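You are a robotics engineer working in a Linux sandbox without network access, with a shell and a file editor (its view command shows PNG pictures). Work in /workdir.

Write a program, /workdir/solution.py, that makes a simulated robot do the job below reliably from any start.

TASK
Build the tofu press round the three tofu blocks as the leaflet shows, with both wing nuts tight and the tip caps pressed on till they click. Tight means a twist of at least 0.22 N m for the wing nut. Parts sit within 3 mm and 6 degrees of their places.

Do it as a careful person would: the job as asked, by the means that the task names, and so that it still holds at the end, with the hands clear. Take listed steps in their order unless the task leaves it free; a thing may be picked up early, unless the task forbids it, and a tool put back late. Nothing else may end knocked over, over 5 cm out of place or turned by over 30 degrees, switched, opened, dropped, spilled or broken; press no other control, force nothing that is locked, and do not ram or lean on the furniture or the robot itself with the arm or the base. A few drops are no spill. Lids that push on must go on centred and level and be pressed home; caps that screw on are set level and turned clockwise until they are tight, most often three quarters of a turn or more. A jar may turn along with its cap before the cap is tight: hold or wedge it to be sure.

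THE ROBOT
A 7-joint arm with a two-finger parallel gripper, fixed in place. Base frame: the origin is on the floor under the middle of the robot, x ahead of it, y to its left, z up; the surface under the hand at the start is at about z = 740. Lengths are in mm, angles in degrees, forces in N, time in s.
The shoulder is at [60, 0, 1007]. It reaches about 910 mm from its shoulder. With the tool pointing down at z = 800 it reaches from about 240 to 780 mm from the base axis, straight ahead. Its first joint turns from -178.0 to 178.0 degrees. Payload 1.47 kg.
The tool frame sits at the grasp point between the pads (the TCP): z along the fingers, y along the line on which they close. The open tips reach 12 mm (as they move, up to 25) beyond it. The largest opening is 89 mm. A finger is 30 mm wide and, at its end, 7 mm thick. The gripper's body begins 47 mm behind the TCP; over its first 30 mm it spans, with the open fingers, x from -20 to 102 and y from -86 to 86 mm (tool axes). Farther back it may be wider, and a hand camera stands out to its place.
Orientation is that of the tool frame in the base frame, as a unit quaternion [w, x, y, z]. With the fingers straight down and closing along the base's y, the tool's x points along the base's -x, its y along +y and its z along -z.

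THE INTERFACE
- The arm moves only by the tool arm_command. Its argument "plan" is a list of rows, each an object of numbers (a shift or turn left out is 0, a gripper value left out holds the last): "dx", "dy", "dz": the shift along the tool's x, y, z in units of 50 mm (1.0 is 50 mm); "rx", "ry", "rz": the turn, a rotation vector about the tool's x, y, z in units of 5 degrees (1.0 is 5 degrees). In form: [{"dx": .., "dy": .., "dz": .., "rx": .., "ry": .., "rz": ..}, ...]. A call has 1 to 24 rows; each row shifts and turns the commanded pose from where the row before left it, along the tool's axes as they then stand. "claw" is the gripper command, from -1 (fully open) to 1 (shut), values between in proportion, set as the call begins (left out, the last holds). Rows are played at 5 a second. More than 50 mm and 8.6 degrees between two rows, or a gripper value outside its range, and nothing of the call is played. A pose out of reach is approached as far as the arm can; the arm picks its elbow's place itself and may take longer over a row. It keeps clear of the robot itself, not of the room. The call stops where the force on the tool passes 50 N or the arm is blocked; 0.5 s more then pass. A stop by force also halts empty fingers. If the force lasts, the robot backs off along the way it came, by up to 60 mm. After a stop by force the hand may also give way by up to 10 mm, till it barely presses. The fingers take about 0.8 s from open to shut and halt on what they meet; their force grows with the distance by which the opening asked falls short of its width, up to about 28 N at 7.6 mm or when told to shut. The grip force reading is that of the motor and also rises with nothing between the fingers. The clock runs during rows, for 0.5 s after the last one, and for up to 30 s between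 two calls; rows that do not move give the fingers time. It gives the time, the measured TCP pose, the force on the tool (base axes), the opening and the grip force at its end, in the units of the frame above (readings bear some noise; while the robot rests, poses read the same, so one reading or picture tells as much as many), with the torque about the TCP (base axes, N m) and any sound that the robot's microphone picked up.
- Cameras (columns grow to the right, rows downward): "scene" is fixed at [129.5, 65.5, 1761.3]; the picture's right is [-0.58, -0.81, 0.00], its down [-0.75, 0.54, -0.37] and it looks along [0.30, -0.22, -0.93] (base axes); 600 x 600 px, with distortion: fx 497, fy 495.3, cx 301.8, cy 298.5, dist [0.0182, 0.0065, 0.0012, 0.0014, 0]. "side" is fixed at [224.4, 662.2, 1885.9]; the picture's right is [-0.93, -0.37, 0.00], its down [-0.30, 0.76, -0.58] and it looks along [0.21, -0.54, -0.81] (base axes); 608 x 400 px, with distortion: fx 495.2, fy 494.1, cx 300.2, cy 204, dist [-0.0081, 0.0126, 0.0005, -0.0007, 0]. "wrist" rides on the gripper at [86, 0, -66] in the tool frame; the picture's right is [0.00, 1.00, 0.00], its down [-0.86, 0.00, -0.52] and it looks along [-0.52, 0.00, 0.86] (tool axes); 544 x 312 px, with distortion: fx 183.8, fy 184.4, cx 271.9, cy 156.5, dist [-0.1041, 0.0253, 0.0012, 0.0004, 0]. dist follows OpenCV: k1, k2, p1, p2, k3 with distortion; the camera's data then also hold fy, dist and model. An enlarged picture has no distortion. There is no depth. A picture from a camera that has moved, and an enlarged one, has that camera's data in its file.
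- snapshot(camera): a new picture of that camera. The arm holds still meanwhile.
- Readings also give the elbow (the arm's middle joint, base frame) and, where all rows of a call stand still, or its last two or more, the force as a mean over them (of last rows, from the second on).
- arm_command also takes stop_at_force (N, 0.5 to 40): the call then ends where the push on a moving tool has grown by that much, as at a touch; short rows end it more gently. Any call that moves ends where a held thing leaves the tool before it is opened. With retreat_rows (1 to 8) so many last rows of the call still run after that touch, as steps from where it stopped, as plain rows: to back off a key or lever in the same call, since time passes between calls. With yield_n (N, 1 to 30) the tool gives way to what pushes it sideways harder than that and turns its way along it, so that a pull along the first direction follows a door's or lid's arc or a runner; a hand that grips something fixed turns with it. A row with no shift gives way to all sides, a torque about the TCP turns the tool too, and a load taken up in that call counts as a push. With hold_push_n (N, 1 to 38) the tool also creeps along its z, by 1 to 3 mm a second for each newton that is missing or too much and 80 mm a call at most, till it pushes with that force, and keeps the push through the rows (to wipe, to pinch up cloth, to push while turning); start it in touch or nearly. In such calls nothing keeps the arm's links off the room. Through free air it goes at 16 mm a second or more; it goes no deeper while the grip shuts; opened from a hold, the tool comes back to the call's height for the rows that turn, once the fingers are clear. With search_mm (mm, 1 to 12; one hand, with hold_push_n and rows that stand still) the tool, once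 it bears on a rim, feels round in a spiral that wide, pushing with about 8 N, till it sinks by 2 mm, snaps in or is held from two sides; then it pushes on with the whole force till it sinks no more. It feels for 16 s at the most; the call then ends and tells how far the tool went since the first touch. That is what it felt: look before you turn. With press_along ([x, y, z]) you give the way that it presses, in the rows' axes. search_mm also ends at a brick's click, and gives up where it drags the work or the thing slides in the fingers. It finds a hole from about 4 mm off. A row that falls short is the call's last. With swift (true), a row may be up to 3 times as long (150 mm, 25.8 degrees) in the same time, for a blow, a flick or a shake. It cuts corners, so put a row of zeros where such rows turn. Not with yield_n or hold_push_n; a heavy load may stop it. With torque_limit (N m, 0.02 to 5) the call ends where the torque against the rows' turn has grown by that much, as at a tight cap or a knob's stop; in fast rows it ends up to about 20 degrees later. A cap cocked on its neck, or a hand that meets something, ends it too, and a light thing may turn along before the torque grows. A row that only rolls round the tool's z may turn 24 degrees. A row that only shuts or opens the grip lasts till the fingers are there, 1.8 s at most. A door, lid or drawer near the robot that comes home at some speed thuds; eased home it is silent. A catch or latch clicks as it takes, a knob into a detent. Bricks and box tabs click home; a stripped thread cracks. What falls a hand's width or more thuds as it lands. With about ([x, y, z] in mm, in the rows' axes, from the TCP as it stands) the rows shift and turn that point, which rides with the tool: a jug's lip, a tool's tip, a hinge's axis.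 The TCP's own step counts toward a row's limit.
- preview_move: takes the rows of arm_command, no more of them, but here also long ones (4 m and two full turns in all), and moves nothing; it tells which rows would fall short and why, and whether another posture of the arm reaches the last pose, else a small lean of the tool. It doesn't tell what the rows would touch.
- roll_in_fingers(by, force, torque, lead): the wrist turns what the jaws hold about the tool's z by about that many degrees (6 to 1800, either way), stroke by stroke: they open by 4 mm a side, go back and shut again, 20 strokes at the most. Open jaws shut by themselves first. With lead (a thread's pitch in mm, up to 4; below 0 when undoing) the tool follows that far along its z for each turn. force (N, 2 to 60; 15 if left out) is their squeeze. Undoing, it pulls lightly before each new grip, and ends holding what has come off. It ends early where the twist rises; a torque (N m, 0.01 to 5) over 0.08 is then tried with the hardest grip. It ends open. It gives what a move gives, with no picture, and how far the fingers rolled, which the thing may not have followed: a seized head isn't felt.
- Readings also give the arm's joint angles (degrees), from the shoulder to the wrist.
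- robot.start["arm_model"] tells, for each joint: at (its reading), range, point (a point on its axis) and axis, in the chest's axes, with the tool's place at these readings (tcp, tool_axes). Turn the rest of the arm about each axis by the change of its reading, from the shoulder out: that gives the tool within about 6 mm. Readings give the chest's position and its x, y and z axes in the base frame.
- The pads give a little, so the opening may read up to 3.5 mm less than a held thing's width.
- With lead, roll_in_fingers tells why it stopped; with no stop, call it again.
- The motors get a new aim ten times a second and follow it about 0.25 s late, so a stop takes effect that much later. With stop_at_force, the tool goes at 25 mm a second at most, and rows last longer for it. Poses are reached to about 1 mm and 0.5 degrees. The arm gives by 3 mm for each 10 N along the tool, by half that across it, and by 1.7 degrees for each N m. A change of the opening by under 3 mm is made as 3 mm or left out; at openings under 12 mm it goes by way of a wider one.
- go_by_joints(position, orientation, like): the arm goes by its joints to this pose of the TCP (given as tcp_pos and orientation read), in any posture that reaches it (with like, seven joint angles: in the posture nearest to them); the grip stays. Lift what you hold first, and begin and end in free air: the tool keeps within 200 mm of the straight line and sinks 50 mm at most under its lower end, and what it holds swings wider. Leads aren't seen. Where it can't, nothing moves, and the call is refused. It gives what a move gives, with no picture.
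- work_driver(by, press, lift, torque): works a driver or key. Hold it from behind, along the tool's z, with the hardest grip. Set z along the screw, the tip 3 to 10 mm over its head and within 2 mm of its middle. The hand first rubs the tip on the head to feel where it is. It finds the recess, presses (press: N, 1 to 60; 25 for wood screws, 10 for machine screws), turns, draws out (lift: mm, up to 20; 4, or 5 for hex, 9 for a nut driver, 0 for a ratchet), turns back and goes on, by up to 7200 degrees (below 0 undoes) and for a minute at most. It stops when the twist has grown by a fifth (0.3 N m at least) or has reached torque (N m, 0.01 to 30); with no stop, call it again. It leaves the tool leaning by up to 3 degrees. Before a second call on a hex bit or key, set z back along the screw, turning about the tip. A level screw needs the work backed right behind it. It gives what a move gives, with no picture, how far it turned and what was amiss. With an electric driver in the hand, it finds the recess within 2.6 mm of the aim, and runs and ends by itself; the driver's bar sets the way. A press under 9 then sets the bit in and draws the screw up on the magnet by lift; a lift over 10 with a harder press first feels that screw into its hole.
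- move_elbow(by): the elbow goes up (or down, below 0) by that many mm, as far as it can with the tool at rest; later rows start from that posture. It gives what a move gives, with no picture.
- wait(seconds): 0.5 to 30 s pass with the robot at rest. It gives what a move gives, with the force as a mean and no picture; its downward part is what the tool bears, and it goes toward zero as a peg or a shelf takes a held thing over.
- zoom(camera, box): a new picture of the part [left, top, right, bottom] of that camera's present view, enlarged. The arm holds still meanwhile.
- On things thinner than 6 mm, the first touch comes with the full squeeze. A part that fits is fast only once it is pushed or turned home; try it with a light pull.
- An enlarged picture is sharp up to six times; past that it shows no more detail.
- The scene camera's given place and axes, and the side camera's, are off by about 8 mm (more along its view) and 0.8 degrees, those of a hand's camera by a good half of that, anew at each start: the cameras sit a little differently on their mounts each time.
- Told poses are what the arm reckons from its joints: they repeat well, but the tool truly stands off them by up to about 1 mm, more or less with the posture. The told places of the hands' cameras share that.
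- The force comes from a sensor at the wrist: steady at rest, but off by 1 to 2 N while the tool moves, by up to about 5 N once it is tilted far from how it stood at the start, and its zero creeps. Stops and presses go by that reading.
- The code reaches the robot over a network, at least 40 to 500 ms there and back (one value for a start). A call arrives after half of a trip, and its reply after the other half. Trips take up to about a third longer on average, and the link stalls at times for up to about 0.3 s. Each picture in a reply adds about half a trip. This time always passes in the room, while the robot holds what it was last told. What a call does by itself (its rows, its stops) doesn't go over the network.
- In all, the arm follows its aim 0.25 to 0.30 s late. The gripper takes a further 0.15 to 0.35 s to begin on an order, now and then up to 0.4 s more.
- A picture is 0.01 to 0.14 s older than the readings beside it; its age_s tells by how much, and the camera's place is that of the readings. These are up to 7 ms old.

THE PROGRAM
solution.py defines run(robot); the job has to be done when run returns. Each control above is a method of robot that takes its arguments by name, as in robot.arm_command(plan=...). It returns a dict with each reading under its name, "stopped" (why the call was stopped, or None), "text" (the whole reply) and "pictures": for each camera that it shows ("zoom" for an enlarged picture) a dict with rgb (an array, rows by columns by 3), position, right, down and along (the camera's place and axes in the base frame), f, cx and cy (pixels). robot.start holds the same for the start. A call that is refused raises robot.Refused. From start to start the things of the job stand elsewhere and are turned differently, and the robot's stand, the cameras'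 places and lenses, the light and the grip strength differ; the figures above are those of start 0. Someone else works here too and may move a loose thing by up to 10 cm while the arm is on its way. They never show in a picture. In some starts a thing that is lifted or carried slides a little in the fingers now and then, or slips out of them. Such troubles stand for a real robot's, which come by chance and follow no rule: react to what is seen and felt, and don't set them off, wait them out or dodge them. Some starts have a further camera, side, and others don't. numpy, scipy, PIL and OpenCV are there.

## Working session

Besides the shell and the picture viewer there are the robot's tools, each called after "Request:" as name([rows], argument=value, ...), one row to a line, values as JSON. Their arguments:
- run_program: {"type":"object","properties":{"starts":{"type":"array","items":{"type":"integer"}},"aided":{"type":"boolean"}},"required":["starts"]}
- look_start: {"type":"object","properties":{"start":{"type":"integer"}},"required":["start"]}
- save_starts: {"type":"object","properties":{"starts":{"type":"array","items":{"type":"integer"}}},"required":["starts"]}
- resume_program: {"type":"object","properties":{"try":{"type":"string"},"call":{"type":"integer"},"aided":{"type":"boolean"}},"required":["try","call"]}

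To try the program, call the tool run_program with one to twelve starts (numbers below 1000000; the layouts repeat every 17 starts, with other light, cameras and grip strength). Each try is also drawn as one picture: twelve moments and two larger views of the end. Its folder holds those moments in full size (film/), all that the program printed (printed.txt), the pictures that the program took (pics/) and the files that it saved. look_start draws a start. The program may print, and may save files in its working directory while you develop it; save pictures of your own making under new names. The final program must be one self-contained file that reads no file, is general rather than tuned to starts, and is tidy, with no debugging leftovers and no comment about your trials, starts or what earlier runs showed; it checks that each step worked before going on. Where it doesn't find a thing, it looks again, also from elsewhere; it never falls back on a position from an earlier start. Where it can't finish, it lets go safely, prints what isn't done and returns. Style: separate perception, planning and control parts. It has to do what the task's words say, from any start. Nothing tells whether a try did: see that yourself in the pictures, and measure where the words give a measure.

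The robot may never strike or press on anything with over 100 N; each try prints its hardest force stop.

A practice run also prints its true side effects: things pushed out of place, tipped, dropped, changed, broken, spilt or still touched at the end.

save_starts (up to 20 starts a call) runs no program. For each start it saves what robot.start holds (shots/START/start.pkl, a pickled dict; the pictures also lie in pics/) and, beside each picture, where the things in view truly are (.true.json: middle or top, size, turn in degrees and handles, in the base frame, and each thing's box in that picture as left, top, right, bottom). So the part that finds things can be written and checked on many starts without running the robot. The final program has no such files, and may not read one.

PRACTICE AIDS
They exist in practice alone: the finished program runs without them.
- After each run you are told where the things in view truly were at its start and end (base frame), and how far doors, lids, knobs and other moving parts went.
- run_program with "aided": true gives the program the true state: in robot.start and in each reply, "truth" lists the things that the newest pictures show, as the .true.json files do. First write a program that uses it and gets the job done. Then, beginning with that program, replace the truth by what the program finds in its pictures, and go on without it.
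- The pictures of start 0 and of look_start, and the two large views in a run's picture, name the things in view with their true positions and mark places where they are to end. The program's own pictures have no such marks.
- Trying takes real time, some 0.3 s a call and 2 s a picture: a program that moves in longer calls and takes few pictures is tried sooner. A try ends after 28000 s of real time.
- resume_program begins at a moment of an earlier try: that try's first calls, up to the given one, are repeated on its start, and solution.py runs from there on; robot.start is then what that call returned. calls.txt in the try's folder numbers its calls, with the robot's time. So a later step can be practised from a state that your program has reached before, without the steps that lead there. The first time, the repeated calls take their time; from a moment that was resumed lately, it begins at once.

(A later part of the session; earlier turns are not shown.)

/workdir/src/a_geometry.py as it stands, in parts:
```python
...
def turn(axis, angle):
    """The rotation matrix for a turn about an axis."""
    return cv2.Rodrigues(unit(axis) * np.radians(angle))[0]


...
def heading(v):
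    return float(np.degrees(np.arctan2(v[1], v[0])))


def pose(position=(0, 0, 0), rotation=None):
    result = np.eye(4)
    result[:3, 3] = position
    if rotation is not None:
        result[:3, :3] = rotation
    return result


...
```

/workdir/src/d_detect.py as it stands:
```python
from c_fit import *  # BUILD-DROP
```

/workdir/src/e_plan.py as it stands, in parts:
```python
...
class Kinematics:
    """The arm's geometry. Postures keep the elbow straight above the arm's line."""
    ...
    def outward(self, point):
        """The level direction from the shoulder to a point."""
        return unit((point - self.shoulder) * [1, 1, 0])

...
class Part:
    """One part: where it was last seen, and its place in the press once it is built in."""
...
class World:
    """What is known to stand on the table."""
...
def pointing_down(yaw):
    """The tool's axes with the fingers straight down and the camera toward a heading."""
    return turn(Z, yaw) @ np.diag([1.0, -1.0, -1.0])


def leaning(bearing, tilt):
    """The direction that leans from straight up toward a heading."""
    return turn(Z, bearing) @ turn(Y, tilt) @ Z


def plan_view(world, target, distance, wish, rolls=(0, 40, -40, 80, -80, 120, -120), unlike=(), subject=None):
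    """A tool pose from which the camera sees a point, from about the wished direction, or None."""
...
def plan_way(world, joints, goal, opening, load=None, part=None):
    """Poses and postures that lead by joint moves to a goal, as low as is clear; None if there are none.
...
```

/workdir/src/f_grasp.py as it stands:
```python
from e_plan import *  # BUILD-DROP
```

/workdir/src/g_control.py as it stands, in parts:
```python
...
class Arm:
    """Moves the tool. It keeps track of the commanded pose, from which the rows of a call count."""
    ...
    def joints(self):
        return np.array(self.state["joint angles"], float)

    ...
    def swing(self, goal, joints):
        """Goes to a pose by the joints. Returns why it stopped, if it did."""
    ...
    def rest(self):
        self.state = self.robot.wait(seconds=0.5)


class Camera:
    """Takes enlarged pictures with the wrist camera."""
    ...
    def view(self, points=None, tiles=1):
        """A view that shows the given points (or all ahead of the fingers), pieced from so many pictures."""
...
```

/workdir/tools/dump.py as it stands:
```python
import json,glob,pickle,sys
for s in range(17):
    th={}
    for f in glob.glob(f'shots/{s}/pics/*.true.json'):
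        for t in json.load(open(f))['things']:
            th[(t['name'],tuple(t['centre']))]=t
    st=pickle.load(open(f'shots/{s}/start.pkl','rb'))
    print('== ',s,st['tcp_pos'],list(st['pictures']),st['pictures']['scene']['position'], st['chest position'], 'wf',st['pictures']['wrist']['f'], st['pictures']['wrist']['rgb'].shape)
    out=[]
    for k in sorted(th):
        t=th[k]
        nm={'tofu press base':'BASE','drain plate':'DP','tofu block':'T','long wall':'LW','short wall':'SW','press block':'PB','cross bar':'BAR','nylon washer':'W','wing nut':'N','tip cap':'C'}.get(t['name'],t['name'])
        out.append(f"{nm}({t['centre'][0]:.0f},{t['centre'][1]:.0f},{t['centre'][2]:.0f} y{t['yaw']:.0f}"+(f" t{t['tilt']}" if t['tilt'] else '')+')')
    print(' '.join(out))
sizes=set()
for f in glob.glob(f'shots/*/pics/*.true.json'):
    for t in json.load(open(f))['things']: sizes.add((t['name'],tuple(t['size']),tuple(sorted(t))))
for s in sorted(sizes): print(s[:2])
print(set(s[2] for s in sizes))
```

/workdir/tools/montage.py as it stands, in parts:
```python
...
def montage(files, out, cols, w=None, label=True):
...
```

```bash
cd /workdir && cat src/e_plan.py solution.py && python3 tools/dump.py | head -60
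```

```text
from d_detect import *  # BUILD-DROP

# ======================================================================================
# Planning: the arm's reach, the room that the hand needs, viewpoints and ways
# ======================================================================================


class Kinematics:
    """The arm's geometry. Postures keep the elbow straight above the arm's line."""

    FREE = [0, 1, 3, 4, 5, 6]
    LEAST_ELBOW_BEND, LEAST_WRIST_BEND = 37.0, 10.0

    def __init__(self, start):
        model = start["arm_model"]
        chest = pose(start["chest position"], np.transpose(start["chest axes"]))
        self.at = np.array(model["at"], float)
        self.low, self.high = (np.array(model["range"], float) + [6, -6]).T
        self.low[3] = self.LEAST_ELBOW_BEND
        self.points = apply(chest, model["point"])
        self.axes = unit(np.array(model["axis"]) @ chest[:3, :3].T)
        self.tool = chest @ pose(model["tcp"], Rotation.from_matrix(np.transpose(model["tool_axes"])).as_matrix())
        self.shoulder = self.points[0]
        self.twists = np.zeros((7, 4, 4))
        for twist, point, axis in zip(self.twists, self.points, self.axes):
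            twist[:3, :3] = np.cross(np.eye(3), axis)
            twist[:3, 3] = np.cross(point, axis)

    def forward(self, joints):
        """The tool's pose, and each joint's point and axis."""
        angles = np.radians(joints - self.at)[:, None, None]
        steps = np.eye(4) + np.sin(angles) * self.twists + (1 - np.cos(angles)) * (self.twists @ self.twists)
        links = np.array(list(itertools.accumulate(steps, np.matmul)))
        return (links[-1] @ self.tool, np.einsum("nij,nj->ni", links[:, :3, :3], self.points) + links[:, :3, 3],
                np.einsum("nij,nj->ni", links[:, :3, :3], self.axes))

    def outward(self, point):
        """The level direction from the shoulder to a point."""
        return unit((point - self.shoulder) * [1, 1, 0])

    def solve(self, goal):
        """The joint angles for a pose of the tool, or None if it is out of easy reach."""
        flange = goal[:3, 3] - goal[:3, 2] * (self.tool[:3, 2] @ (self.tool[:3, 3] - self.points[5]))
        if np.linalg.norm(flange - self.shoulder) > 730:
            return None
        bearing = heading(flange - self.shoulder)
        upright = turn_between(goal[:3, 2], -Z) @ goal[:3, 0]
        joints = np.array([bearing, 0, 0, 110, 0, 70, wrap(bearing - heading(upright))], float)
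        for _ in range(30):
            tool, points, axes = self.forward(joints)
            error = np.concatenate([goal[:3, 3] - tool[:3, 3],
                                    200 * cv2.Rodrigues(goal[:3, :3] @ tool[:3, :3].T)[0].ravel()])
            if np.linalg.norm(error) < 0.3:
                joints = wrap(joints)
                easy = abs(joints[5]) > self.LEAST_WRIST_BEND and abs(joints[4]) < 110
                return joints if easy and (joints > self.low).all() and (joints < self.high).all() else None
            jacobian = np.hstack([np.cross(axes, tool[:3, 3] - points), 200 * axes])[self.FREE]
            step = np.degrees(np.linalg.solve(jacobian @ jacobian.T + 30 * np.eye(6), jacobian @ error))
            joints[self.FREE] += step * min(1.0, 25 / np.abs(step).max())
        return None

    def balls(self, joints):
        """Centres of balls that cover the wrist (the first four) and the forearm."""
        tool, points, _ = self.forward(joints)
        wrist = [tool[:3, 3] - back * tool[:3, 2] for back in (185, 225, 265)]
        return np.array(wrist + [points[5] + share * (points[3] - points[5]) for share in (0, 0.2, 0.4, 0.7)])


@dataclass(eq=False)
class Part:
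    """One part: where it was last seen, and its place in the press once it is built in."""

    kind: Kind
    frame: np.ndarray
    place: np.ndarray = None


class World:
    """What is known to stand on the table."""

    ARM_RADIUS = 62.0

    def __init__(self, kinematics, table):
        self.kinematics, self.table = kinematics, table
        self.base = None
        self.mats, self.fixtures, self.parts = [], [], []
        self.column = Shape(40).rod(0, 0, 72, -400, 70), pose(kinematics.shoulder)

    def set_base(self, frame):
        for part in self.parts:
            if part.place is not None:
                part.frame = frame @ inverse(self.base) @ part.frame
        self.base = frame

    def things(self, without=None):
        """Shapes and poses of the base and the parts."""
        found = [(part.kind.shape, part.frame) for part in self.parts if part is not without]
        return found + ([(BASE.shape, self.base)] if self.base is not None else [])

    def obstacles(self, without=None):
        return self.things(without) + self.mats + self.fixtures + [self.column]

    def ground(self, points):
        """The height of the table or mat under points."""
        height = np.full(np.shape(points)[:-1], self.table)
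        for shape, frame in self.mats:
            inside = (np.abs(apply(inverse(frame), points)[..., :2]) < shape.corners.max(0)[:2]).all(-1)
            height = np.where(inside, self.table + MAT_THICKNESS, height)
        return height

    def is_clear(self, shape, frame, margin, obstacles):
        """Whether a shape keeps a margin from the table and from the obstacles."""
        points = apply(frame, shape.skin)
        if points[:, 2].min() < self.table + margin:
            return False
        for other, place in obstacles:
            local = apply(inverse(place), points)
            if (local.min(0) > other.bounds[1] + margin).any() or (local.max(0) < other.bounds[0] - margin).any():
                continue
            if other.touches(local, margin) or shape.touches(apply(inverse(frame) @ place, other.skin), margin):
                return False
        return True

    def arm_is_clear(self, joints, obstacles):
        balls = self.kinematics.balls(joints)
        if balls[:, 2].min() < self.table + self.ARM_RADIUS + 10:
            return False
        return not any(shape.touches(apply(inverse(frame), balls), self.ARM_RADIUS) for shape, frame in obstacles)

    def posture(self, tool, opening, margin, obstacles):
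        """Joint angles for a pose at which hand and arm are clear of the obstacles, or None."""
        if not self.is_clear(gripper_shape(opening), tool, margin, obstacles):
            return None
        joints = self.kinematics.solve(tool)
        return joints if joints is not None and self.arm_is_clear(joints, obstacles) else None


def pointing_down(yaw):
    """The tool's axes with the fingers straight down and the camera toward a heading."""
    return turn(Z, yaw) @ np.diag([1.0, -1.0, -1.0])


def leaning(bearing, tilt):
    """The direction that leans from straight up toward a heading."""
    return turn(Z, bearing) @ turn(Y, tilt) @ Z


def plan_view(world, target, distance, wish, rolls=(0, 40, -40, 80, -80, 120, -120), unlike=(), subject=None):
    """A tool pose from which the camera sees a point, from about the wished direction, or None."""
    sight = CAMERA_MOUNT[:3, :3] @ unit([0, -0.3, 1])
    bearing = heading(world.kinematics.outward(target))
    others = [leaning(a, tilt) for tilt in (12, 24, 36, 48) for a in range(0, 360, 30)]
    obstacles = world.obstacles()
    for direction in [wish] + sorted(others, key=lambda d: angle_between(d, wish)):
        eye = target + distance * direction
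        if any(angle_between(direction, d) < 22 for d in unlike):
            continue
        if subject and any(shape.hides(apply(inverse(frame), eye), apply(inverse(frame), [target + 15 * direction]), 3)[0]
                           for shape, frame in world.things(subject) + world.fixtures):
            continue
        for roll in rolls:
            axes = pointing_down(bearing + roll)
            axes = turn_between(axes @ sight, -direction) @ axes
            tool = pose(eye - axes @ CAMERA_MOUNT[:3, 3], axes)
            if world.posture(tool, WIDEST, 25, obstacles) is not None:
                return tool
    return None


def plan_way(world, joints, goal, opening, load=None, part=None):
    """Poses and postures that lead by joint moves to a goal, as low as is clear; None if there are none.

    The load is the pose in the tool frame of a part that is carried.
    """
    kinematics, obstacles = world.kinematics, world.obstacles(part)
    start, end = kinematics.forward(joints)[0], kinematics.solve(goal)
    bodies = [(gripper_shape(opening), np.eye(4))] + ([(part.kind.shape, load)] if part else [])

    def raised(tool, height):
        for inward in (0, 25, 60, 120, -40):
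            lifted = shifted(tool, (height - tool[2, 3]) * Z - inward * kinematics.outward(tool[:3, 3]))
            posture = kinematics.solve(lifted)
            if posture is not None:
                return [(lifted, posture)]
        return []

    def is_clear(a, b):
        for share in spaced(0, 1, 1 / (np.abs((b - a) * [9, 9, 9, 7, 4, 4, 2]).max() / 12 + 1))[1:-1]:
            posture = a + share * (b - a)
            tool = kinematics.forward(posture)[0]
            margin = min(22.0, 0.25 * min(gap(tool, start)[0], gap(tool, goal)[0]) - 1)
            if not (all(world.is_clear(shape, tool @ at, margin, obstacles) for shape, at in bodies)
                    and (margin < 10 or world.arm_is_clear(posture, obstacles))):
                return False
        return True

    if end is None:
        return None
    for height in world.table + np.array([0, 130, 170, 210, 250, 300, 360, 430]):
        way = [step for tool in (start, goal) if height > tool[2, 3] + 10 for step in raised(tool, height)]
        way.append((goal, end))
        postures = [joints] + [posture for _, posture in way]
        if all(is_clear(a, b) for a, b in zip(postures, postures[1:])):
            return way
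    return None
import sys,pickle,time; sys.path.insert(0,'/workdir/src')
from g_control import *
def run(robot):
    t0=time.time()
    arm=Arm(robot); cam=Camera(arm); kin=Kinematics(robot.start); w=World(kin,740.); out=[]
    truth={}
    for t in robot.start['truth']: truth.setdefault(t['name'],[]).append(np.array(t['centre']))
    def go(tool):
        r=arm.swing(tool,kin.solve(tool))
        if r: print(r)
        arm.rest()
    def keep(tag,v): out.append((tag,v.rgb,v.focal,v.centre,v.tool,v.opening))
    c=robot.start['pictures']['scene']; aimp=c['position']+c['along']*(740-c['position'][2])/c['along'][2]
    b=heading(kin.outward(aimp))
    for db,r,pitch in ((-20,330,15),(15,440,38)):
        go(pose(kin.shoulder*[1,1,0]+turn(Z,b+db)@[r,0,1210],pointing_down(b+db/3)@turn(Y,pitch))); keep('over',cam.view(None,3))
    B=truth['tofu press base'][0]*[1,1,0]+[0,0,790]; b=heading(kin.outward(B))
    ring=lambda c,r,h: np.array([c+turn(Z,a)@[r,0,z] for a in range(0,360,30) for z in h])
    for az,tilt,roll in ((-100,25,-130),(-70,28,-60),(180,25,0),(0,12,0),(70,28,60),(100,25,130)):
        go(plan_view(w,B,370,leaning(b+az,tilt),rolls=(roll,roll*.7))); keep('base',cam.view(np.vstack([ring(B,140,[-45]),ring(B,105,[100])]),2))
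    def scan(tag,C,rad):
        b=heading(kin.outward(C)); used=[]
        for az,tilt in ((-90,22),(180,18),(90,22)):
            T=plan_view(w,C,470,leaning(b+az,tilt),unlike=used); used.append((T@CAMERA_MOUNT)[:3,3]-C); go(T); keep(tag,cam.view(ring(C,rad,[0,30]),4))
    scan('walls',np.mean(truth['short wall'],0)*[1,1,0]+[0,0,750],210)
    small=np.array(sum((truth.get(k,[]) for k in ('nylon washer','wing nut','tip cap','press block','drain plate')),[]))
    scan('near',(small.min(0)+small.max(0))/2,200); scan('far',np.mean(truth['tofu block'],0),200)
    pickle.dump(out,open('survey.pkl','wb')); print(round(time.time()-t0))
==  0 [199.1, -298.8, 991.6] ['scene', 'wrist', 'side'] [ 129.5   65.5 1761.3] [-0.0, -0.1, 1007.1] wf 183.8 (312, 544, 3)
BAR(300,175,760 y107 t29) DP(488,-255,755 y-90) LW(513,210,780 y-88) LW(573,213,780 y-88) W(300,-349,754 y161) W(445,-342,754 y37) PB(422,-466,762 y142 t7) SW(393,206,780 y-88) SW(453,208,780 y-88) C(326,-268,758 y117) T(594,-314,771 y104) T(604,-460,761 y-114) T(750,-271,761 y-149) BASE(543,-77,815 y3) N(303,-449,752 y85 t17) N(391,-278,760 y176)
==  1 [372.9, -119.4, 1090.7] ['scene', 'wrist', 'side'] [ 330.2  114.1 1829.6] [-0.0, -0.0, 1007.1] wf 183.8 (312, 544, 3)
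BAR(201,432,761 y159 t7) DP(580,209,755 y-136) LW(248,640,780 y-37) LW(284,688,780 y-37) W(467,100,754 y170) W(532,76,754 y-125) PB(730,81,766 y81) SW(177,544,780 y-37) SW(213,592,780 y-37) C(649,-35,758 y-94) T(677,301,771 y82) T(704,228,771 y150) T(768,280,761 y-143) BASE(490,409,815 y143) N(569,103,760 y115) N(682,11,760 y126)
==  2 [373.6, -117.6, 1074.3] ['scene', 'wrist', 'side'] [ 560.6 -398.2 1780.9] [0.1, 0.1, 1007.0] wf 183.8 (312, 544, 3)
BAR(291,260,764 y-79) DP(407,-199,755 y159) LW(468,295,780 y-79) LW(527,307,780 y-79) W(239,-200,751 y161 t47) W(421,-300,754 y-53) PB(438,-378,766 y0) SW(350,272,780 y-79) SW(409,284,780 y-79) C(295,-283,758 y-103) T(535,-215,771 y70) T(539,-306,771 y-18) T(673,-302,761 y113) BASE(425,-18,815 y-11) N(249,-449,752 y-71 t17) N(341,-465,750 y114)
==  3 [432.7, 116.6, 1005.7] ['scene', 'wrist', 'side'] [ 386.  -273.8 2115.1] [-0.0, 0.0, 1007.2] wf 183.8 (312, 544, 3)
BAR(170,456,764 y-37) DP(653,175,755 y-45) LW(279,599,780 y-37) LW(315,647,780 y-37) W(491,55,751 y83 t45) W(740,-45,744 y-42) PB(789,58,766 y-145) SW(206,504,780 y-37) SW(242,551,780 y-37) C(630,-68,758 y126) T(738,259,771 y-53) T(747,190,771 y-45) T(881,182,761 y-45) BASE(517,364,815 y-38) N(568,67,760 y-45) N(677,15,760 y-96)
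==  4 [403.1, 16.7, 1059.6] ['scene', 'wrist', 'side'] [ 400.5   -2.3 1836.4] [-0.1, 0.1, 1006.9] wf 183.8 (312, 544, 3)
BAR(152,362,752 y-56 t25) DP(667,94,755 y-45) LW(328,503,780 y-58) LW(379,535,780 y-58) W(494,-7,754 y-14) W(585,84,754 y31) PB(781,-30,766 y-31) SW(227,439,780 y-58) SW(277,471,780 y-58) C(653,-69,758 y116) T(742,230,766 y106 t12) T(824,50,771 y-175) T(868,296,761 y98) BASE(536,278,815 y77) N(563,-71,760 y81) N(661,6,760 y-128)
==  5 [452.4, -261.8, 1059.5] ['scene', 'wrist', 'side'] [ 161.   283.4 1775.1] [-0.0, -0.2, 1007.1] wf 183.8 (312, 544, 3)
BAR(359,326,764 y-95) DP(488,-255,755 y-90) LW(538,309,780 y-95) LW(598,303,780 y-95) W(289,-326,751 y-114 t49) W(368,-213,754 y143) PB(411,-412,766 y-56) SW(419,320,780 y-95) SW(479,314,780 y-95) C(430,-247,758 y85) T(506,-372,771 y-43) T(607,-230,771 y-179) T(624,-318,769 y129 t17) BASE(533,-25,815 y127) N(316,-234,760 y-40) N(391,-289,760 y-10)
==  6 [373.8, -117.7, 1067.8] ['scene', 'wrist', 'side'] [ 411.9   14.4 1815. ] [-0.1, 0.0, 1007.2] wf 183.8 (312, 544, 3)
BAR(55,521,764 y-56) DP(521,162,755 y-78) LW(204,623,780 y-56) LW(253,657,780 y-56) W(479,71,754 y-159) W(498,11,754 y130) PB(648,113,766 y45) SW(105,555,780 y-56) SW(154,589,780 y-56) C(679,68,758 y-114) T(595,305,771 y-112) T(686,281,767 y84 t13) T(784,282,761 y-40) BASE(397,339,815 y28) N(395,110,760 y45) N(568,-76,750 y-164)
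==  7 [366.1, 154.5, 1075.2] ['scene', 'wrist', 'side'] [ 314.8  -30.8 2167.4] [0.1, -0.3, 1007.0] wf 183.8 (312, 544, 3)
BAR(90,557,764 y-54) DP(596,235,755 y-45) LW(237,661,780 y-54) LW(286,696,780 y-54) W(489,180,754 y78) W(537,22,754 y78) PB(689,52,763 y-119 t11) SW(139,592,780 y-54) SW(188,627,780 y-54) C(570,-26,748 y132 t90) T(617,325,771 y-106) T(692,351,766 y-56 t12) T(781,223,771 y85) BASE(384,358,815 y175) N(534,204,760 y-47) N(591,148,760 y151)
==  8 [434.4, -158.2, 1044.8] ['scene', 'wrist', 'side'] [  28.9 -101.4 2174. ] [0.0, 0.0, 1006.9] wf 183.8 (312, 544, 3)
BAR(346,195,762 y-57 t24) DP(487,-354,755 y-90) LW(546,240,780 y-72) LW(603,259,780 y-72) W(361,-559,744 y-19) W(421,-305,754 y125) PB(493,-566,762 y-117 t7) SW(431,204,780 y-72) SW(488,222,780 y-72) C(391,-444,758 y-113) T(560,-395,771 y-171) T(656,-331,761 y159) T(686,-472,761 y-93) BASE(422,-128,815 y-158) N(309,-396,760 y-171) N(314,-312,760 y-17)
==  9 [382.4, -85.8, 1086.6] ['scene', 'wrist', 'side'] [ -58.6 -153.4 2130.4] [0.0, 0.0, 1007.0] wf 183.8 (312, 544, 3)
BAR(336,127,764 y-89) DP(454,-391,755 y50) LW(516,131,780 y-89) LW(576,133,780 y-89) W(287,-366,750 y-42 t37) W(336,-386,754 y33) PB(488,-528,766 y0) SW(396,128,780 y-89) SW(456,130,780 y-89) C(464,-598,748 y2 t90) T(541,-623,755 y-99 t90) T(642,-351,761 y-41) T(728,-482,761 y41) BASE(523,-190,815 y-90) N(316,-458,760 y-5) N(346,-560,760 y-17)
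==  10 [218.8, -288.5, 1019.0] ['scene', 'wrist', 'side'] [ 213.7  184.4 1867.9] [-0.1, -0.1, 1006.9] wf 183.8 (312, 544, 3)
BAR(357,324,764 y-94) DP(488,-255,755 y-90) LW(537,313,780 y-94) LW(597,309,780 y-94) W(316,-202,754 y-11) W(471,-407,754 y-115) PB(313,-453,763 y151 t9) SW(417,320,780 y-94) SW(477,317,780 y-94) C(425,-198,758 y-1) T(545,-464,761 y-93) T(627,-211,768 y79 t16) T(663,-387,761 y112) BASE(533,-25,815 y31) N(316,-346,760 y93) N(365,-312,760 y154)
==  11 [418.0, -198.8, 1060.9] ['scene', 'wrist', 'side'] [  32.  -317.3 2171. ] [-0.0, 0.0, 1007.1] wf 183.8 (312, 544, 3)
BAR(360,301,762 y86 t27) DP(496,-208,755 y-153) LW(513,261,780 y-94) LW(573,257,780 y-94) W(348,-261,754 y-146) W(382,-318,754 y106) PB(450,-464,762 y-31 t8) SW(394,268,780 y-94) SW(453,265,780 y-94) C(296,-412,758 y-27) T(642,-220,761 y-178) T(687,-448,761 y-54) T(715,-332,761 y0) BASE(491,-17,815 y-164) N(437,-368,760 y-154) N(490,-296,760 y-20)
==  12 [362.4, -147.2, 1090.5] ['scene', 'wrist', 'side'] [ 125.  -761.7 1385.8] [0.2, -0.2, 1007.0] wf 183.8 (312, 544, 3)
BAR(326,240,764 y91) DP(488,-255,755 y-90) LW(517,225,780 y-83) LW(577,232,780 y-83) W(392,-207,754 y6) W(400,-300,754 y-5) PB(488,-378,766 y0) SW(398,209,780 y-83) SW(458,217,780 y-83) C(368,-400,758 y-123) T(664,-344,761 y143) T(691,-252,761 y71) T(760,-347,761 y63) BASE(470,-40,815 y-178) N(334,-246,760 y151) N(465,-450,749 y176 t90)
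==  13 [104.7, 471.2, 1013.1] ['scene', 'wrist', 'side'] [ 409.  -124.9 2103.4] [0.1, 0.2, 1006.9] wf 183.8 (312, 544, 3)
BAR(48,494,751 y132 t25) DP(559,275,755 y-43) LW(209,654,780 y-48) LW(254,694,780 y-48) W(520,39,751 y43 t43) W(558,183,754 y52) PB(683,132,764 y56 t15) SW(121,573,780 y-48) SW(165,613,780 y-48) C(432,206,758 y-178) T(686,366,765 y-109 t20) T(719,278,771 y165) T(795,258,765 y64 t24) BASE(393,432,815 y40) N(410,122,749 y-43 t90) N(590,71,760 y-132)
==  14 [460.5, -46.5, 1027.8] ['scene', 'wrist', 'side'] [  47.7  277.3 1802.6] [0.0, 0.0, 1006.9] wf 183.8 (312, 544, 3)
BAR(181,409,764 y-30) DP(596,165,755 y-45) LW(271,565,780 y-30) LW(301,617,780 y-30) W(459,111,754 y137) W(533,89,754 y172) PB(683,78,766 y45) SW(211,461,780 y-30) SW(241,513,780 y-30) C(575,60,758 y-81) T(707,298,755 y-164 t90) T(769,230,755 y-154 t90) T(833,86,755 y-15 t90) BASE(410,260,815 y39) N(646,6,760 y135) N(721,20,754 y141 t36)
==  15 [398.4, 118.5, 1065.7] ['scene', 'wrist', 'side'] [  22.  -107.7 2163.4] [0.2, -0.1, 1006.9] wf 183.8 (312, 544, 3)
BAR(301,292,764 y-97) DP(327,-465,751 y96 t7) LW(480,269,780 y-97) LW(540,262,780 y-97) W(238,-280,751 y111 t43) W(418,-382,754 y22) PB(414,-295,766 y96) SW(361,284,780 y-97) SW(420,277,780 y-97) C(317,-207,758 y101) T(488,-469,761 y-3) T(585,-310,767 y-108 t15) T(597,-226,761 y-12) BASE(485,-48,815 y165) N(335,-330,760 y79) N(436,-465,750 y169)
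==  16 [421.5, 30.6, 1092.7] ['scene', 'wrist', 'side'] [ 228.1  137.2 2190.6] [-0.1, 0.1, 1006.9] wf 183.8 (312, 544, 3)
BAR(135,604,764 y-36) DP(596,306,755 y-45) LW(241,750,780 y-36) LW(276,798,780 y-36) W(492,238,754 y9) W(651,194,754 y79) PB(649,71,762 y39 t11) SW(170,653,780 y-36) SW(206,701,780 y-36) C(704,182,758 y39) T(631,376,771 y33) T(745,298,771 y55) T(772,450,761 y-41) BASE(381,430,815 y-170) N(585,119,760 y-82) N(620,217,760 y-137)
('cross bar', (226.0, 28.0, 12.0))
('cross bar', (226.0, 28.0, 12.0))
('drain plate', (104.0, 56.0, 10.0))
('long wall', (150.0, 10.0, 60.0))
('long wall', (150.0, 10.0, 60.0))
('nylon washer', (23.0, 23.0, 8.0))
('nylon washer', (23.0, 23.0, 8.0))
('press block', (104.0, 56.0, 32.0))
('press block', (104.0, 56.0, 32.0))
('short wall', (102.0, 10.0, 60.0))
('short wall', (102.0, 10.0, 60.0))
('tip cap', (16.0, 16.0, 16.0))
('tip cap', (16.0, 16.0, 16.0))
('tofu block', (31.0, 50.0, 42.0))
('tofu block', (31.0, 50.0, 42.0))
('tofu press base', (250.0, 150.0, 150.0))
('wing nut', (41.0, 17.0, 20.0))
('wing nut', (41.0, 17.0, 20.0))
{('box', 'centre', 'foot_top_z', 'name', 'size', 'tilt', 'yaw'), ('centre', 'foot_top_z', 'name', 'size', 'tilt', 'yaw')}
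```

```bash
cd /workdir && cat tools/montage.py tools/measure2.py src/explore.py; ls runs runs/011_start0; python3 - <<'E'
import pickle,sys,cv2,numpy as np
sys.path.insert(0,'tools')
from montage import montage
d=pickle.load(open('runs/011_start16/survey.pkl','rb'))
print([(t[0],t[1].shape,round(t[2])) for t in d])
montage([t[1] for t in d],'/tmp/m.png',4,480)
E
```

```text
import sys, cv2, numpy as np
def montage(files, out, cols, w=None, label=True):
    ims=[cv2.imread(f) if isinstance(f,str) else f for f in files]
    if w: ims=[cv2.resize(i,(w,int(i.shape[0]*w/i.shape[1])),interpolation=cv2.INTER_AREA) for i in ims]
    H=max(i.shape[0] for i in ims); W=max(i.shape[1] for i in ims)
    rows=(len(ims)+cols-1)//cols
    o=np.zeros((rows*H,cols*W,3),np.uint8)
    for k,i in enumerate(ims):
        i=i.copy()
        if label and isinstance(files[k],str): cv2.putText(i,'/'.join(files[k].split('/')[-3:]).replace('pics/','').replace('.png',''),(3,12),0,0.4,(0,255,255),1)
        o[k//cols*H:k//cols*H+i.shape[0],k%cols*W:k%cols*W+i.shape[1]]=i
    cv2.imwrite(out,o)
if __name__=='__main__':
    montage(sys.argv[4:],sys.argv[1],int(sys.argv[2]),int(sys.argv[3]) or None)
from measure import *
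from c_fit import *
import a_geometry
he=np.load('/workdir/data/he0.npy')
mount=nudged(np.eye(4),he)
V=[View(s['pic']['rgb'],s['pic']['f'],(s['pic']['cx'],s['pic']['cy']),told(s['pic']),mount,s['w']) for s in S]
def P(x,y,z,yaw,R=np.eye(3)): return pose((x,y,z),turn(Z,yaw)@R)
OBJ=dict(base=(P(543,-77,740,3),range(0,17)),nut=(P(391,-278,760,176),range(17,21)),washer=(P(445,-342,754,0),range(21,25)),cap=(P(326,-268,758,0),range(25,29)),plate=(P(488,-255,755,-90),range(29,33)),tofu=(P(594,-314,771,104),range(33,37)),
 block=(P(422,-466,762,142,turn(Y,-7)),range(37,41)),long=(P(573,213,780,-88),range(41,46)),short=(P(393,206,780,-88),range(46,51)),bar=(P(300,175,760,107,turn(X,-29)),range(51,56)))
def draw(view,m,k=2):
    a=cv2.resize(np.clip(view.tone,0,255).astype(np.uint8)[:,:,::-1] if 0 else (255*(view.rgb[:,:,::-1]/255)**.7).astype(np.uint8),None,fx=k,fy=k,interpolation=cv2.INTER_CUBIC)
    for p,s in zip(m.pixels,m.support): cv2.circle(a,tuple(int(v) for v in np.round(((p+.5)*k-.5)*8)),8,(0,255,0) if s>.3 else (0,0,255),-1,cv2.LINE_AA,3)
    return a
def dims(kind,free_mount=False,reaches=(3,2,2,1.5,1,1,.7,.5,.5,.4),fixed=()):
    global mount
    T,idx=OBJ[kind]; vs=[V[i] for i in idx]; d=dict(DIM[kind]); names=[n for n in d if n not in fixed]; d0=dict(d); sh=np.zeros((len(vs),3)); n=len(names)
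    for reach in reaches:
        shape=make(kind,d); N=12+n+3*len(vs); H=np.zeros((N,N)); g=np.zeros(N)
        alt=[make(kind,{**d,k:d[k]+1e-6}) for k in names]
        for i,v in enumerate(vs):
            v.mount=mount; F=shifted(T,sh[i]); m=EdgeMatch(shape,F,v,reach); eye=apply(inverse(F),v.camera[:3,3]); p0=shape.seen_from(eye)[0]; k=v.shows(apply(F,p0))
            J=np.zeros((len(m.points),N)); J[:,:6]=m.jacobian(T[:3,3]); C=v.camera
            J[:,6:12]=-m.jacobian(C[:3,3])@np.kron(np.eye(2),v.tool[:3,:3])
            for j,a in enumerate(alt):
                p=a.seen_from(eye)[0]
                if p.shape==p0.shape: J[:,12+j]=(((p-p0)[k]/1e-6)@T[:3,:3].T*m.slopes).sum(1)
            J[:,12+n+3*i:15+n+3*i]=m.slopes; w=m.trust(reach/2); H+=(J.T*w)@J; g+=(J.T*w)@m.offsets
        pr=np.r_[np.full(6,1e-3),np.full(6,1e-3 if free_mount else 1e15),np.full(n,1/2**2),np.full(3*len(vs),1/.08**2)]
        if kind not in('bar','block'): pr[3:5]=1e12
        g+=pr*np.r_[np.zeros(12),[d0[k]-d[k] for k in names],-sh.ravel()]
        x=np.linalg.solve(H+np.diag(pr),g); T=nudged(T,x); mount=nudged(mount,x[6:12]); sh+=x[12+n:].reshape(-1,3)
        for j,k in enumerate(names): d[k]+=x[12+j]
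    print(kind,T[:3,3].round(2),round(heading(T[:3,0]),2),{k:round(float(v),2) for k,v in d.items()},'shift rms',sh.std(0).round(2))
    if free_mount: print(mount[:3,3].round(2),turn_vector(mount).round(3))
    return [draw(v,EdgeMatch(make(kind,d),shifted(T,s),v,.4),1.5) for s,v in zip(sh,vs)]
if __name__=='__main__':
    ims=dims('base',True); out=[ims[i] for i in (2,9,12,13)]
    for k in list(OBJ)[1:]: out.append(dims(k)[1 if k in('nut','bar') else 2 if k not in ('long','short') else 3])
    montage(out[:6],'/tmp/m.png',2); montage(out[6:],'/tmp/m2.png',3,600)
import pickle, time, numpy as np
from scipy.spatial.transform import Rotation as Rot
def q_of(R):
    x,y,z,w=Rot.from_matrix(R).as_quat(); return [float(w),float(x),float(y),float(z)]
def R_of(q): return Rot.from_quat([q[1],q[2],q[3],q[0]]).as_matrix()
def down(yaw,pitch=0,roll=0):
    c,s=np.cos(np.radians(yaw)),np.sin(np.radians(yaw))
    return np.array([[c,s,0],[s,-c,0],[0,0,-1.]])@Rot.from_euler('YX',[pitch,roll],degrees=True).as_matrix()
CAM=np.array([86,0,-66.]); AL=np.array([-.5175,0,.8557]); DN=np.array([-.8557,0,-.5175])
class X:
    def __init__(s,robot): s.r=robot; s.last=robot.start; s.shots=[]; s.truth=robot.start.get('truth')
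    @property
    def p(s): return np.array(s.last['tcp_pos'])
    @property
    def R(s): return R_of(s.last['orientation'])
    def jump(s,p,R):
        a=np.degrees(np.arctan2(p[1],p[0]-60)); yaw=np.degrees(np.arctan2(R[1,0],R[0,0]))
        s.last=s.r.go_by_joints(position=[float(v) for v in p],orientation=q_of(R),like=[a,0,0,110,0,70,float(np.clip((a-yaw+180)%360-180,-170,170))]); return s.last
    def move(s,p,R=None,step=40,**k):
        R=s.R if R is None else R
        p0,R0=s.p,s.R; rv=Rot.from_matrix(R0.T@R).as_rotvec(); d=np.array(p)-p0
        n=int(max(1,np.ceil(np.linalg.norm(d)/step),np.ceil(np.degrees(np.linalg.norm(rv))/8)))
        rows=[]
        for i in range(n):
            l=(R0@Rot.from_rotvec(rv*i/n).as_matrix()).T@d/n/50; w=np.degrees(rv)/n/5
            rows.append(dict(zip(('dx','dy','dz','rx','ry','rz'),map(float,(*l,*w)))))
        for i in range(0,n,24):
            s.last=s.r.arm_command(plan=rows[i:i+24],**k)
            if s.last['stopped']: print('STOP',s.last['stopped']); break
        return s.last
    def grip(s,w):
        s.last=s.r.arm_command(plan=[{}],claw=float(np.clip(1-w/44.4,-1,1))); return s.last
    def shot(s,tag,z=2,at=(272,120)):
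        w,h=272/z,156/z; u=np.clip(at[0],w,544-w); v=np.clip(at[1],h,312-h)
        r=s.r.zoom(camera='wrist',box=[float(u-w),float(v-h),float(u+w),float(v+h)])
        s.truth=r.get('truth')
        s.shots.append(dict(tag=tag,pic=r['pictures']['zoom'],p=s.p,R=s.R,q=s.last['joint angles'],w=s.last['grip_width'],truth=s.truth))
    def view(s,tag,P,yaw,pitch,dist,z,roll=0):
        R=down(yaw,pitch,roll); d=AL-0.3*DN; d/=np.linalg.norm(d)
        p=np.array(P)-R@(CAM+d*dist)
        s.move(p,R); s.shot(tag,z,(272,102))
    def say(s,t=''):
        l=s.last; print(t,l['clock'],l['tcp_pos'],'F',l.get('mean force',l['wrist_force']),'T',l['torque'],'w',l['grip_width'],l['grasp_force'],l['stopped'],[ (k,l[k]) for k in l if k not in ('stopped','text','clock','tcp_pos','orientation','wrist_force','torque','grip_width','grasp_force','joint angles','elbow','chest position','chest axes','truth','pictures','arm_model','mean force',"joints allow a turn about the tool's z of")])
    def save(s,n): pickle.dump(s.shots,open(n,'wb'))
runs:
002_start0
004_start0
005_start0
006_start0
007_start0
008_start0
009_start0
010_start0
011_start0
011_start16

runs/011_start0:
calls.txt
film
film.png
pics
printed.txt
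solution.py
survey.pkl
[('over', (296, 871, 3), 291), ('over', (296, 871, 3), 291), ('base', (601, 524, 3), 624), ('base', (602, 524, 3), 651), ('base', (602, 525, 3), 642), ('base', (602, 525, 3), 664), ('base', (602, 524, 3), 648), ('base', (601, 524, 3), 638), ('walls', (577, 1006, 3), 574), ('walls', (575, 1004, 3), 591), ('walls', (578, 1008, 3), 578), ('near', (599, 522, 3), 584), ('near', (577, 1007, 3), 624), ('near', (599, 523, 3), 595), ('far', (579, 1009, 3), 596), ('far', (578, 1008, 3), 636), ('far', (579, 1011, 3), 597)]
```

View /tmp/m.png

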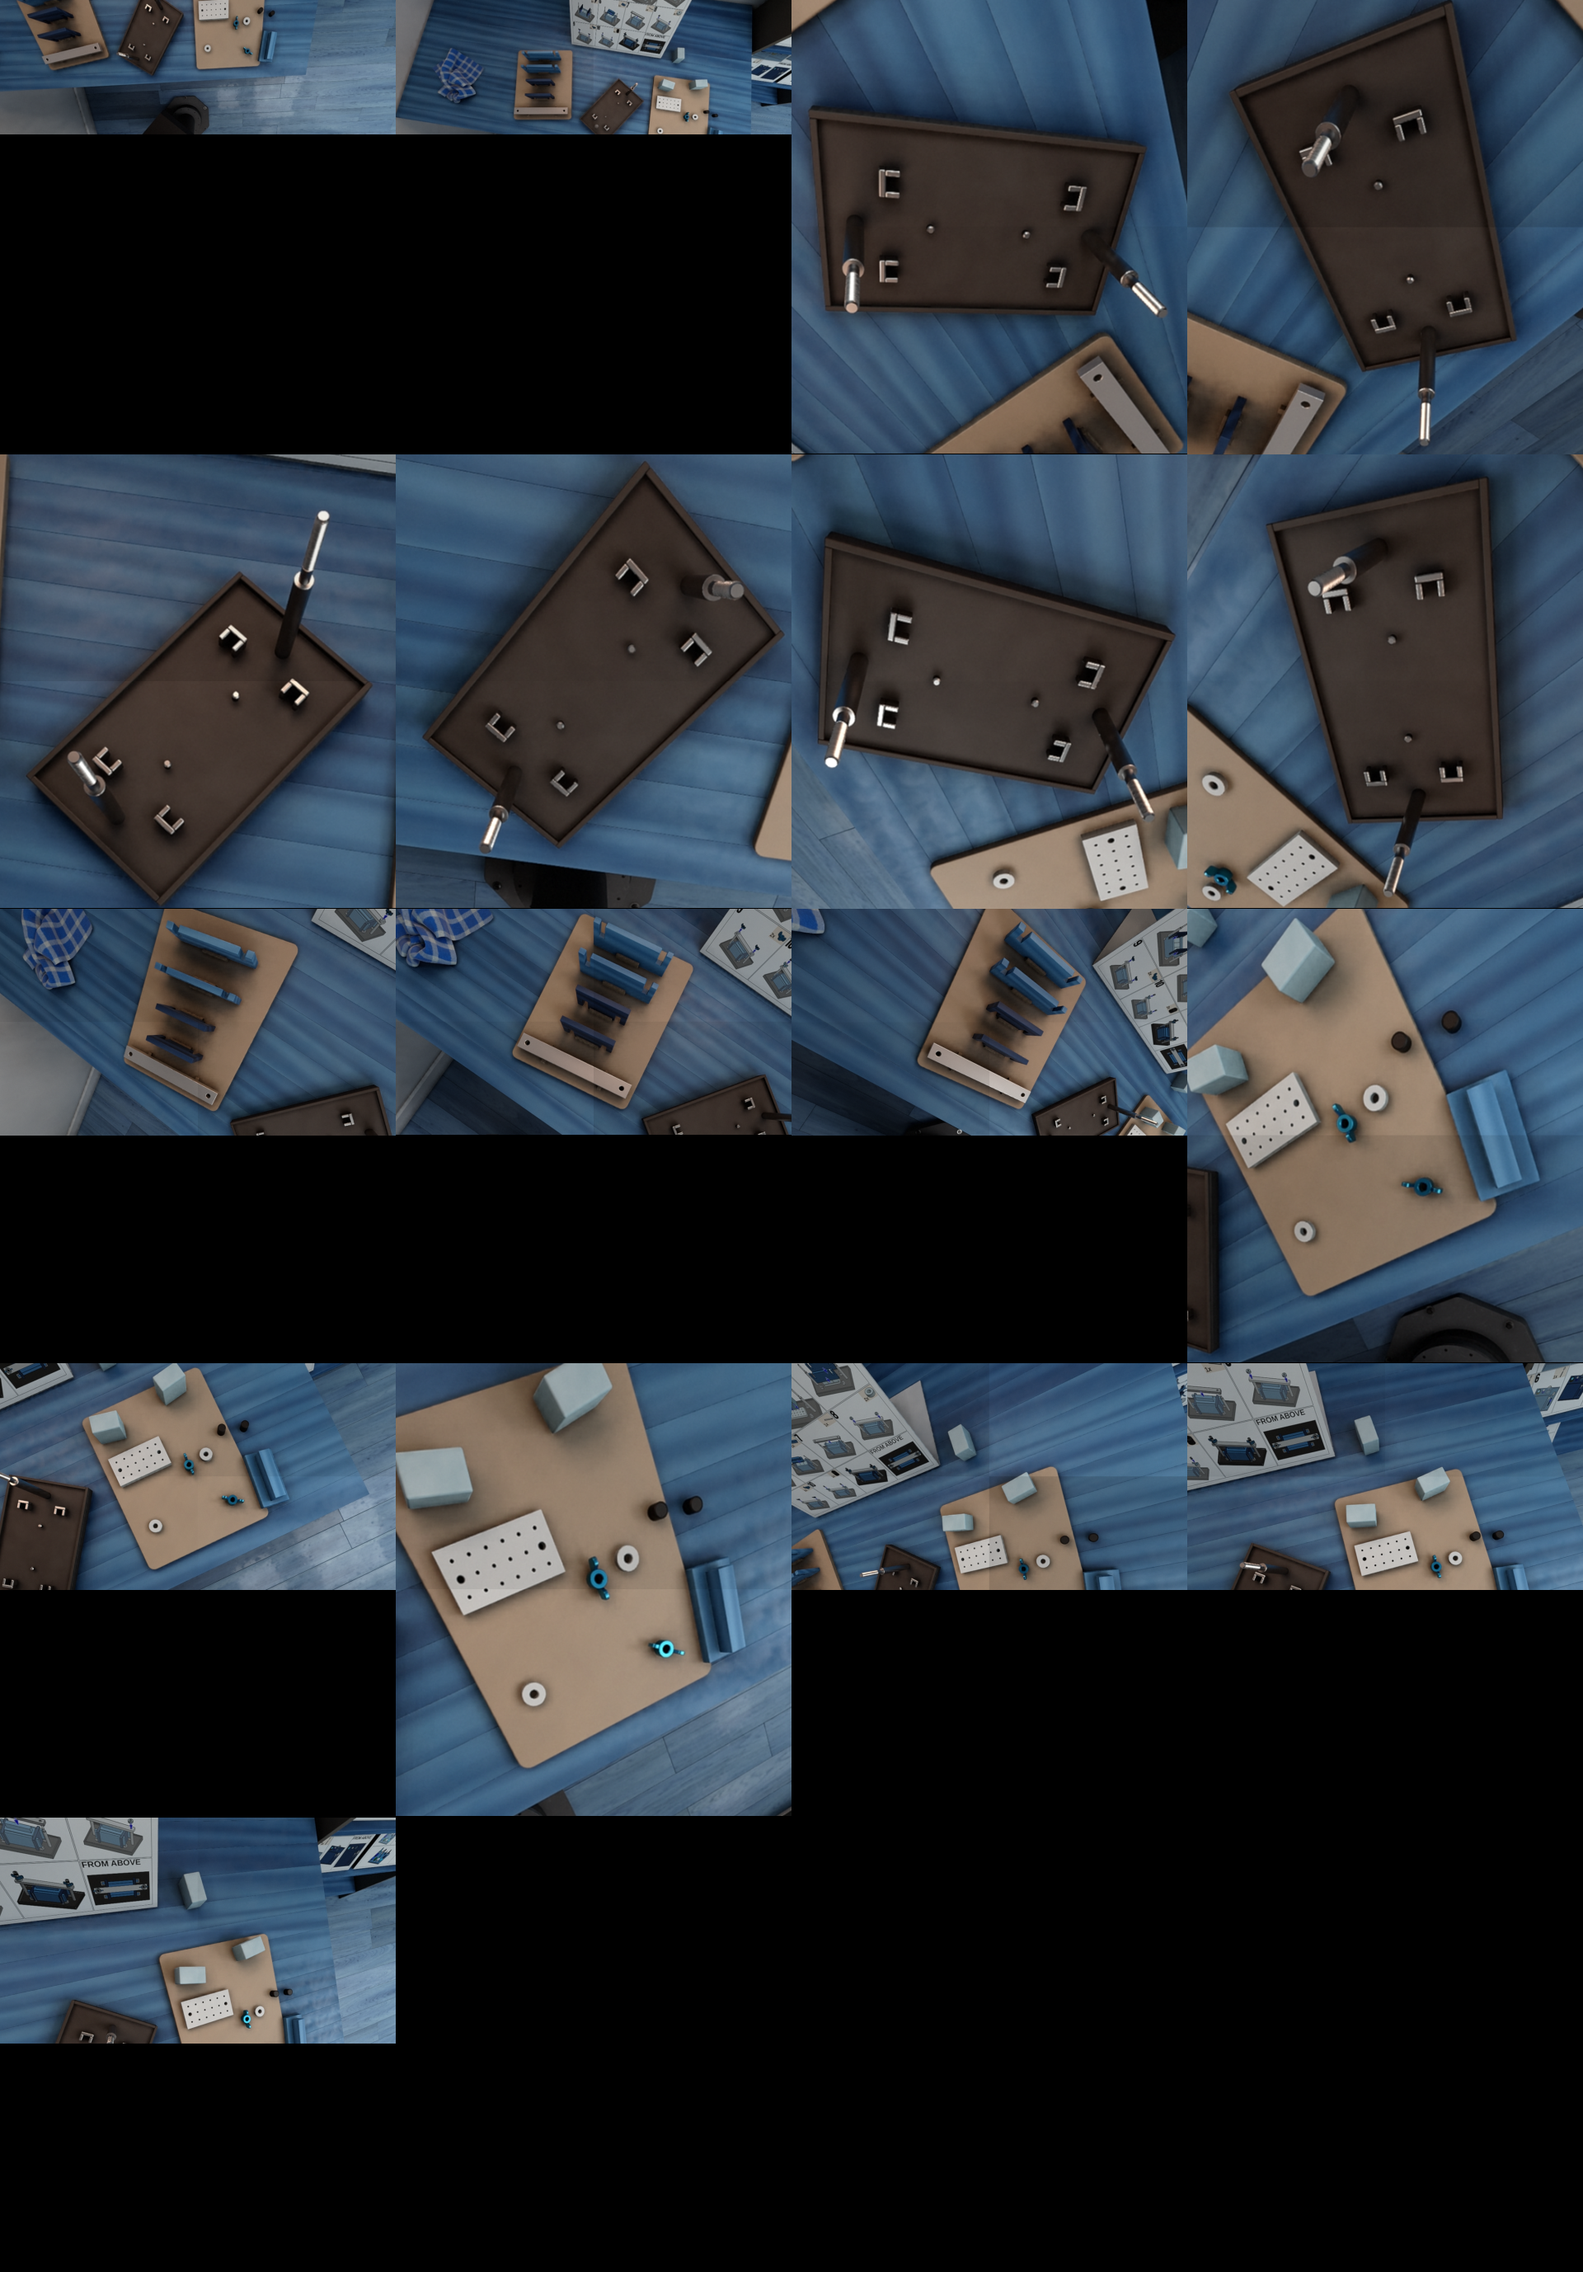

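View /workdir/start0/pics/000_scene.png

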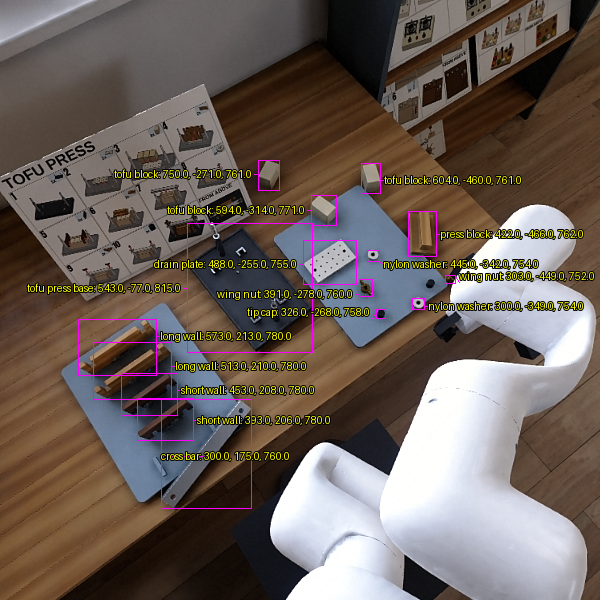

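```bash
cd /workdir && python3 - <<'E'
import re
s=open('src/e_plan.py').read()
s=s.replace("""        if np.linalg.norm(flange - self.shoulder) > 730:
""","""        if np.linalg.norm(flange - self.shoulder) > 730 or np.linalg.norm((flange - self.shoulder)[:2]) < 190:
""")
open('src/e_plan.py','w').write(s)
E
cat > solution.py <<'E'
import sys,pickle,time; sys.path.insert(0,'/workdir/src')
from g_control import *
def run(robot):
    t0=time.time()
    arm=Arm(robot); cam=Camera(arm); kin=Kinematics(robot.start); w=World(kin,740.); out=[]
    truth={}; K={k.name:k for k in LEAFLET_ORDER}
    for t in robot.start['truth']:
        truth.setdefault(t['name'],[]).append(np.array(t['centre']))
        if t['name'] in K: w.parts.append(Part(K[t['name']],pose(t['centre'],turn(Z,t['yaw']))))
        elif 'base' in t['name']: w.base=pose(np.array(t['centre'])-75*Z,turn(Z,t['yaw']))
    def go(tool):
        if tool is None: print('noview'); return False
        way=plan_way(w,arm.joints,tool,WIDEST)
        if way is None: print('noway'); return False
        for T,q in way:
            r=arm.swing(T,q)
            if r: print(r[:60],T[:3,3].round(),q.round(),arm.joints.round()); return False
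        arm.rest(); return True
    def keep(tag,v): out.append((tag,cv2.imencode('.png',v.rgb)[1],v.focal,v.centre,v.tool,v.opening))
    c=robot.start['pictures']['scene']; aimp=c['position']+c['along']*(740-c['position'][2])/c['along'][2]
    b=heading(kin.outward(aimp))
    for db,r,pitch in ((-28,400,27),(0,460,45),(28,400,27)):
        if go(pose(kin.shoulder*[1,1,0]+turn(Z,b+db)@[r,0,1210],pointing_down(b+db/2)@turn(Y,pitch))): keep('over',cam.view(None,4))
    B=truth['tofu press base'][0]*[1,1,0]+[0,0,790]; b=heading(kin.outward(B))
    ring=lambda c,r,h: np.array([c+turn(Z,a)@[r,0,z] for a in range(0,360,30) for z in h])
    for az,tilt,roll in ((-100,25,-130),(-70,28,-60),(180,25,0),(0,12,0),(70,28,60),(100,25,130)):
        if go(plan_view(w,B,370,leaning(b+az,tilt),rolls=(roll,roll*.7))): keep('base',cam.view(np.vstack([ring(B,140,[-45]),ring(B,105,[100])]),2))
    def scan(tag,C,rad,dist,dirs,tiles,h,subject=None):
        b=heading(kin.outward(C)); used=[]
        for az,tilt in dirs:
            T=plan_view(w,C,dist,leaning(b+az,tilt),unlike=used,subject=subject)
            if go(T): used.append((T@CAMERA_MOUNT)[:3,3]-C); keep(tag,cam.view(ring(C,rad,h),tiles))
    D=((-90,22),(180,18),(90,22))
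    scan('walls',np.mean(truth['short wall'],0)*[1,1,0]+[0,0,750],210,470,D,4,[0,30])
    small=np.array(sum((truth.get(k,[]) for k in ('nylon washer','wing nut','tip cap','press block','drain plate')),[]))
    scan('near',(small.min(0)+small.max(0))/2,210,470,D,4,[0,30]); scan('far',np.mean(truth['tofu block'],0),210,470,D,4,[0,30])
    for i,p in enumerate(sorted(w.parts,key=lambda p:heading(p.frame[:3,3]))):
        if 'wall' in p.kind.name and i%2: continue
        r=p.kind.radius; scan(('close',p.kind.name,tuple(p.frame[:3,3])),p.frame[:3,3],r+12,165+r,((-110,24),(110,24)),1,[-r/3,r/3],p)
    pickle.dump((out,robot.start['truth']),open('survey.pkl','wb')); print(round(time.time()-t0),round(time.process_time()))
E
```

```text
(no output)
```

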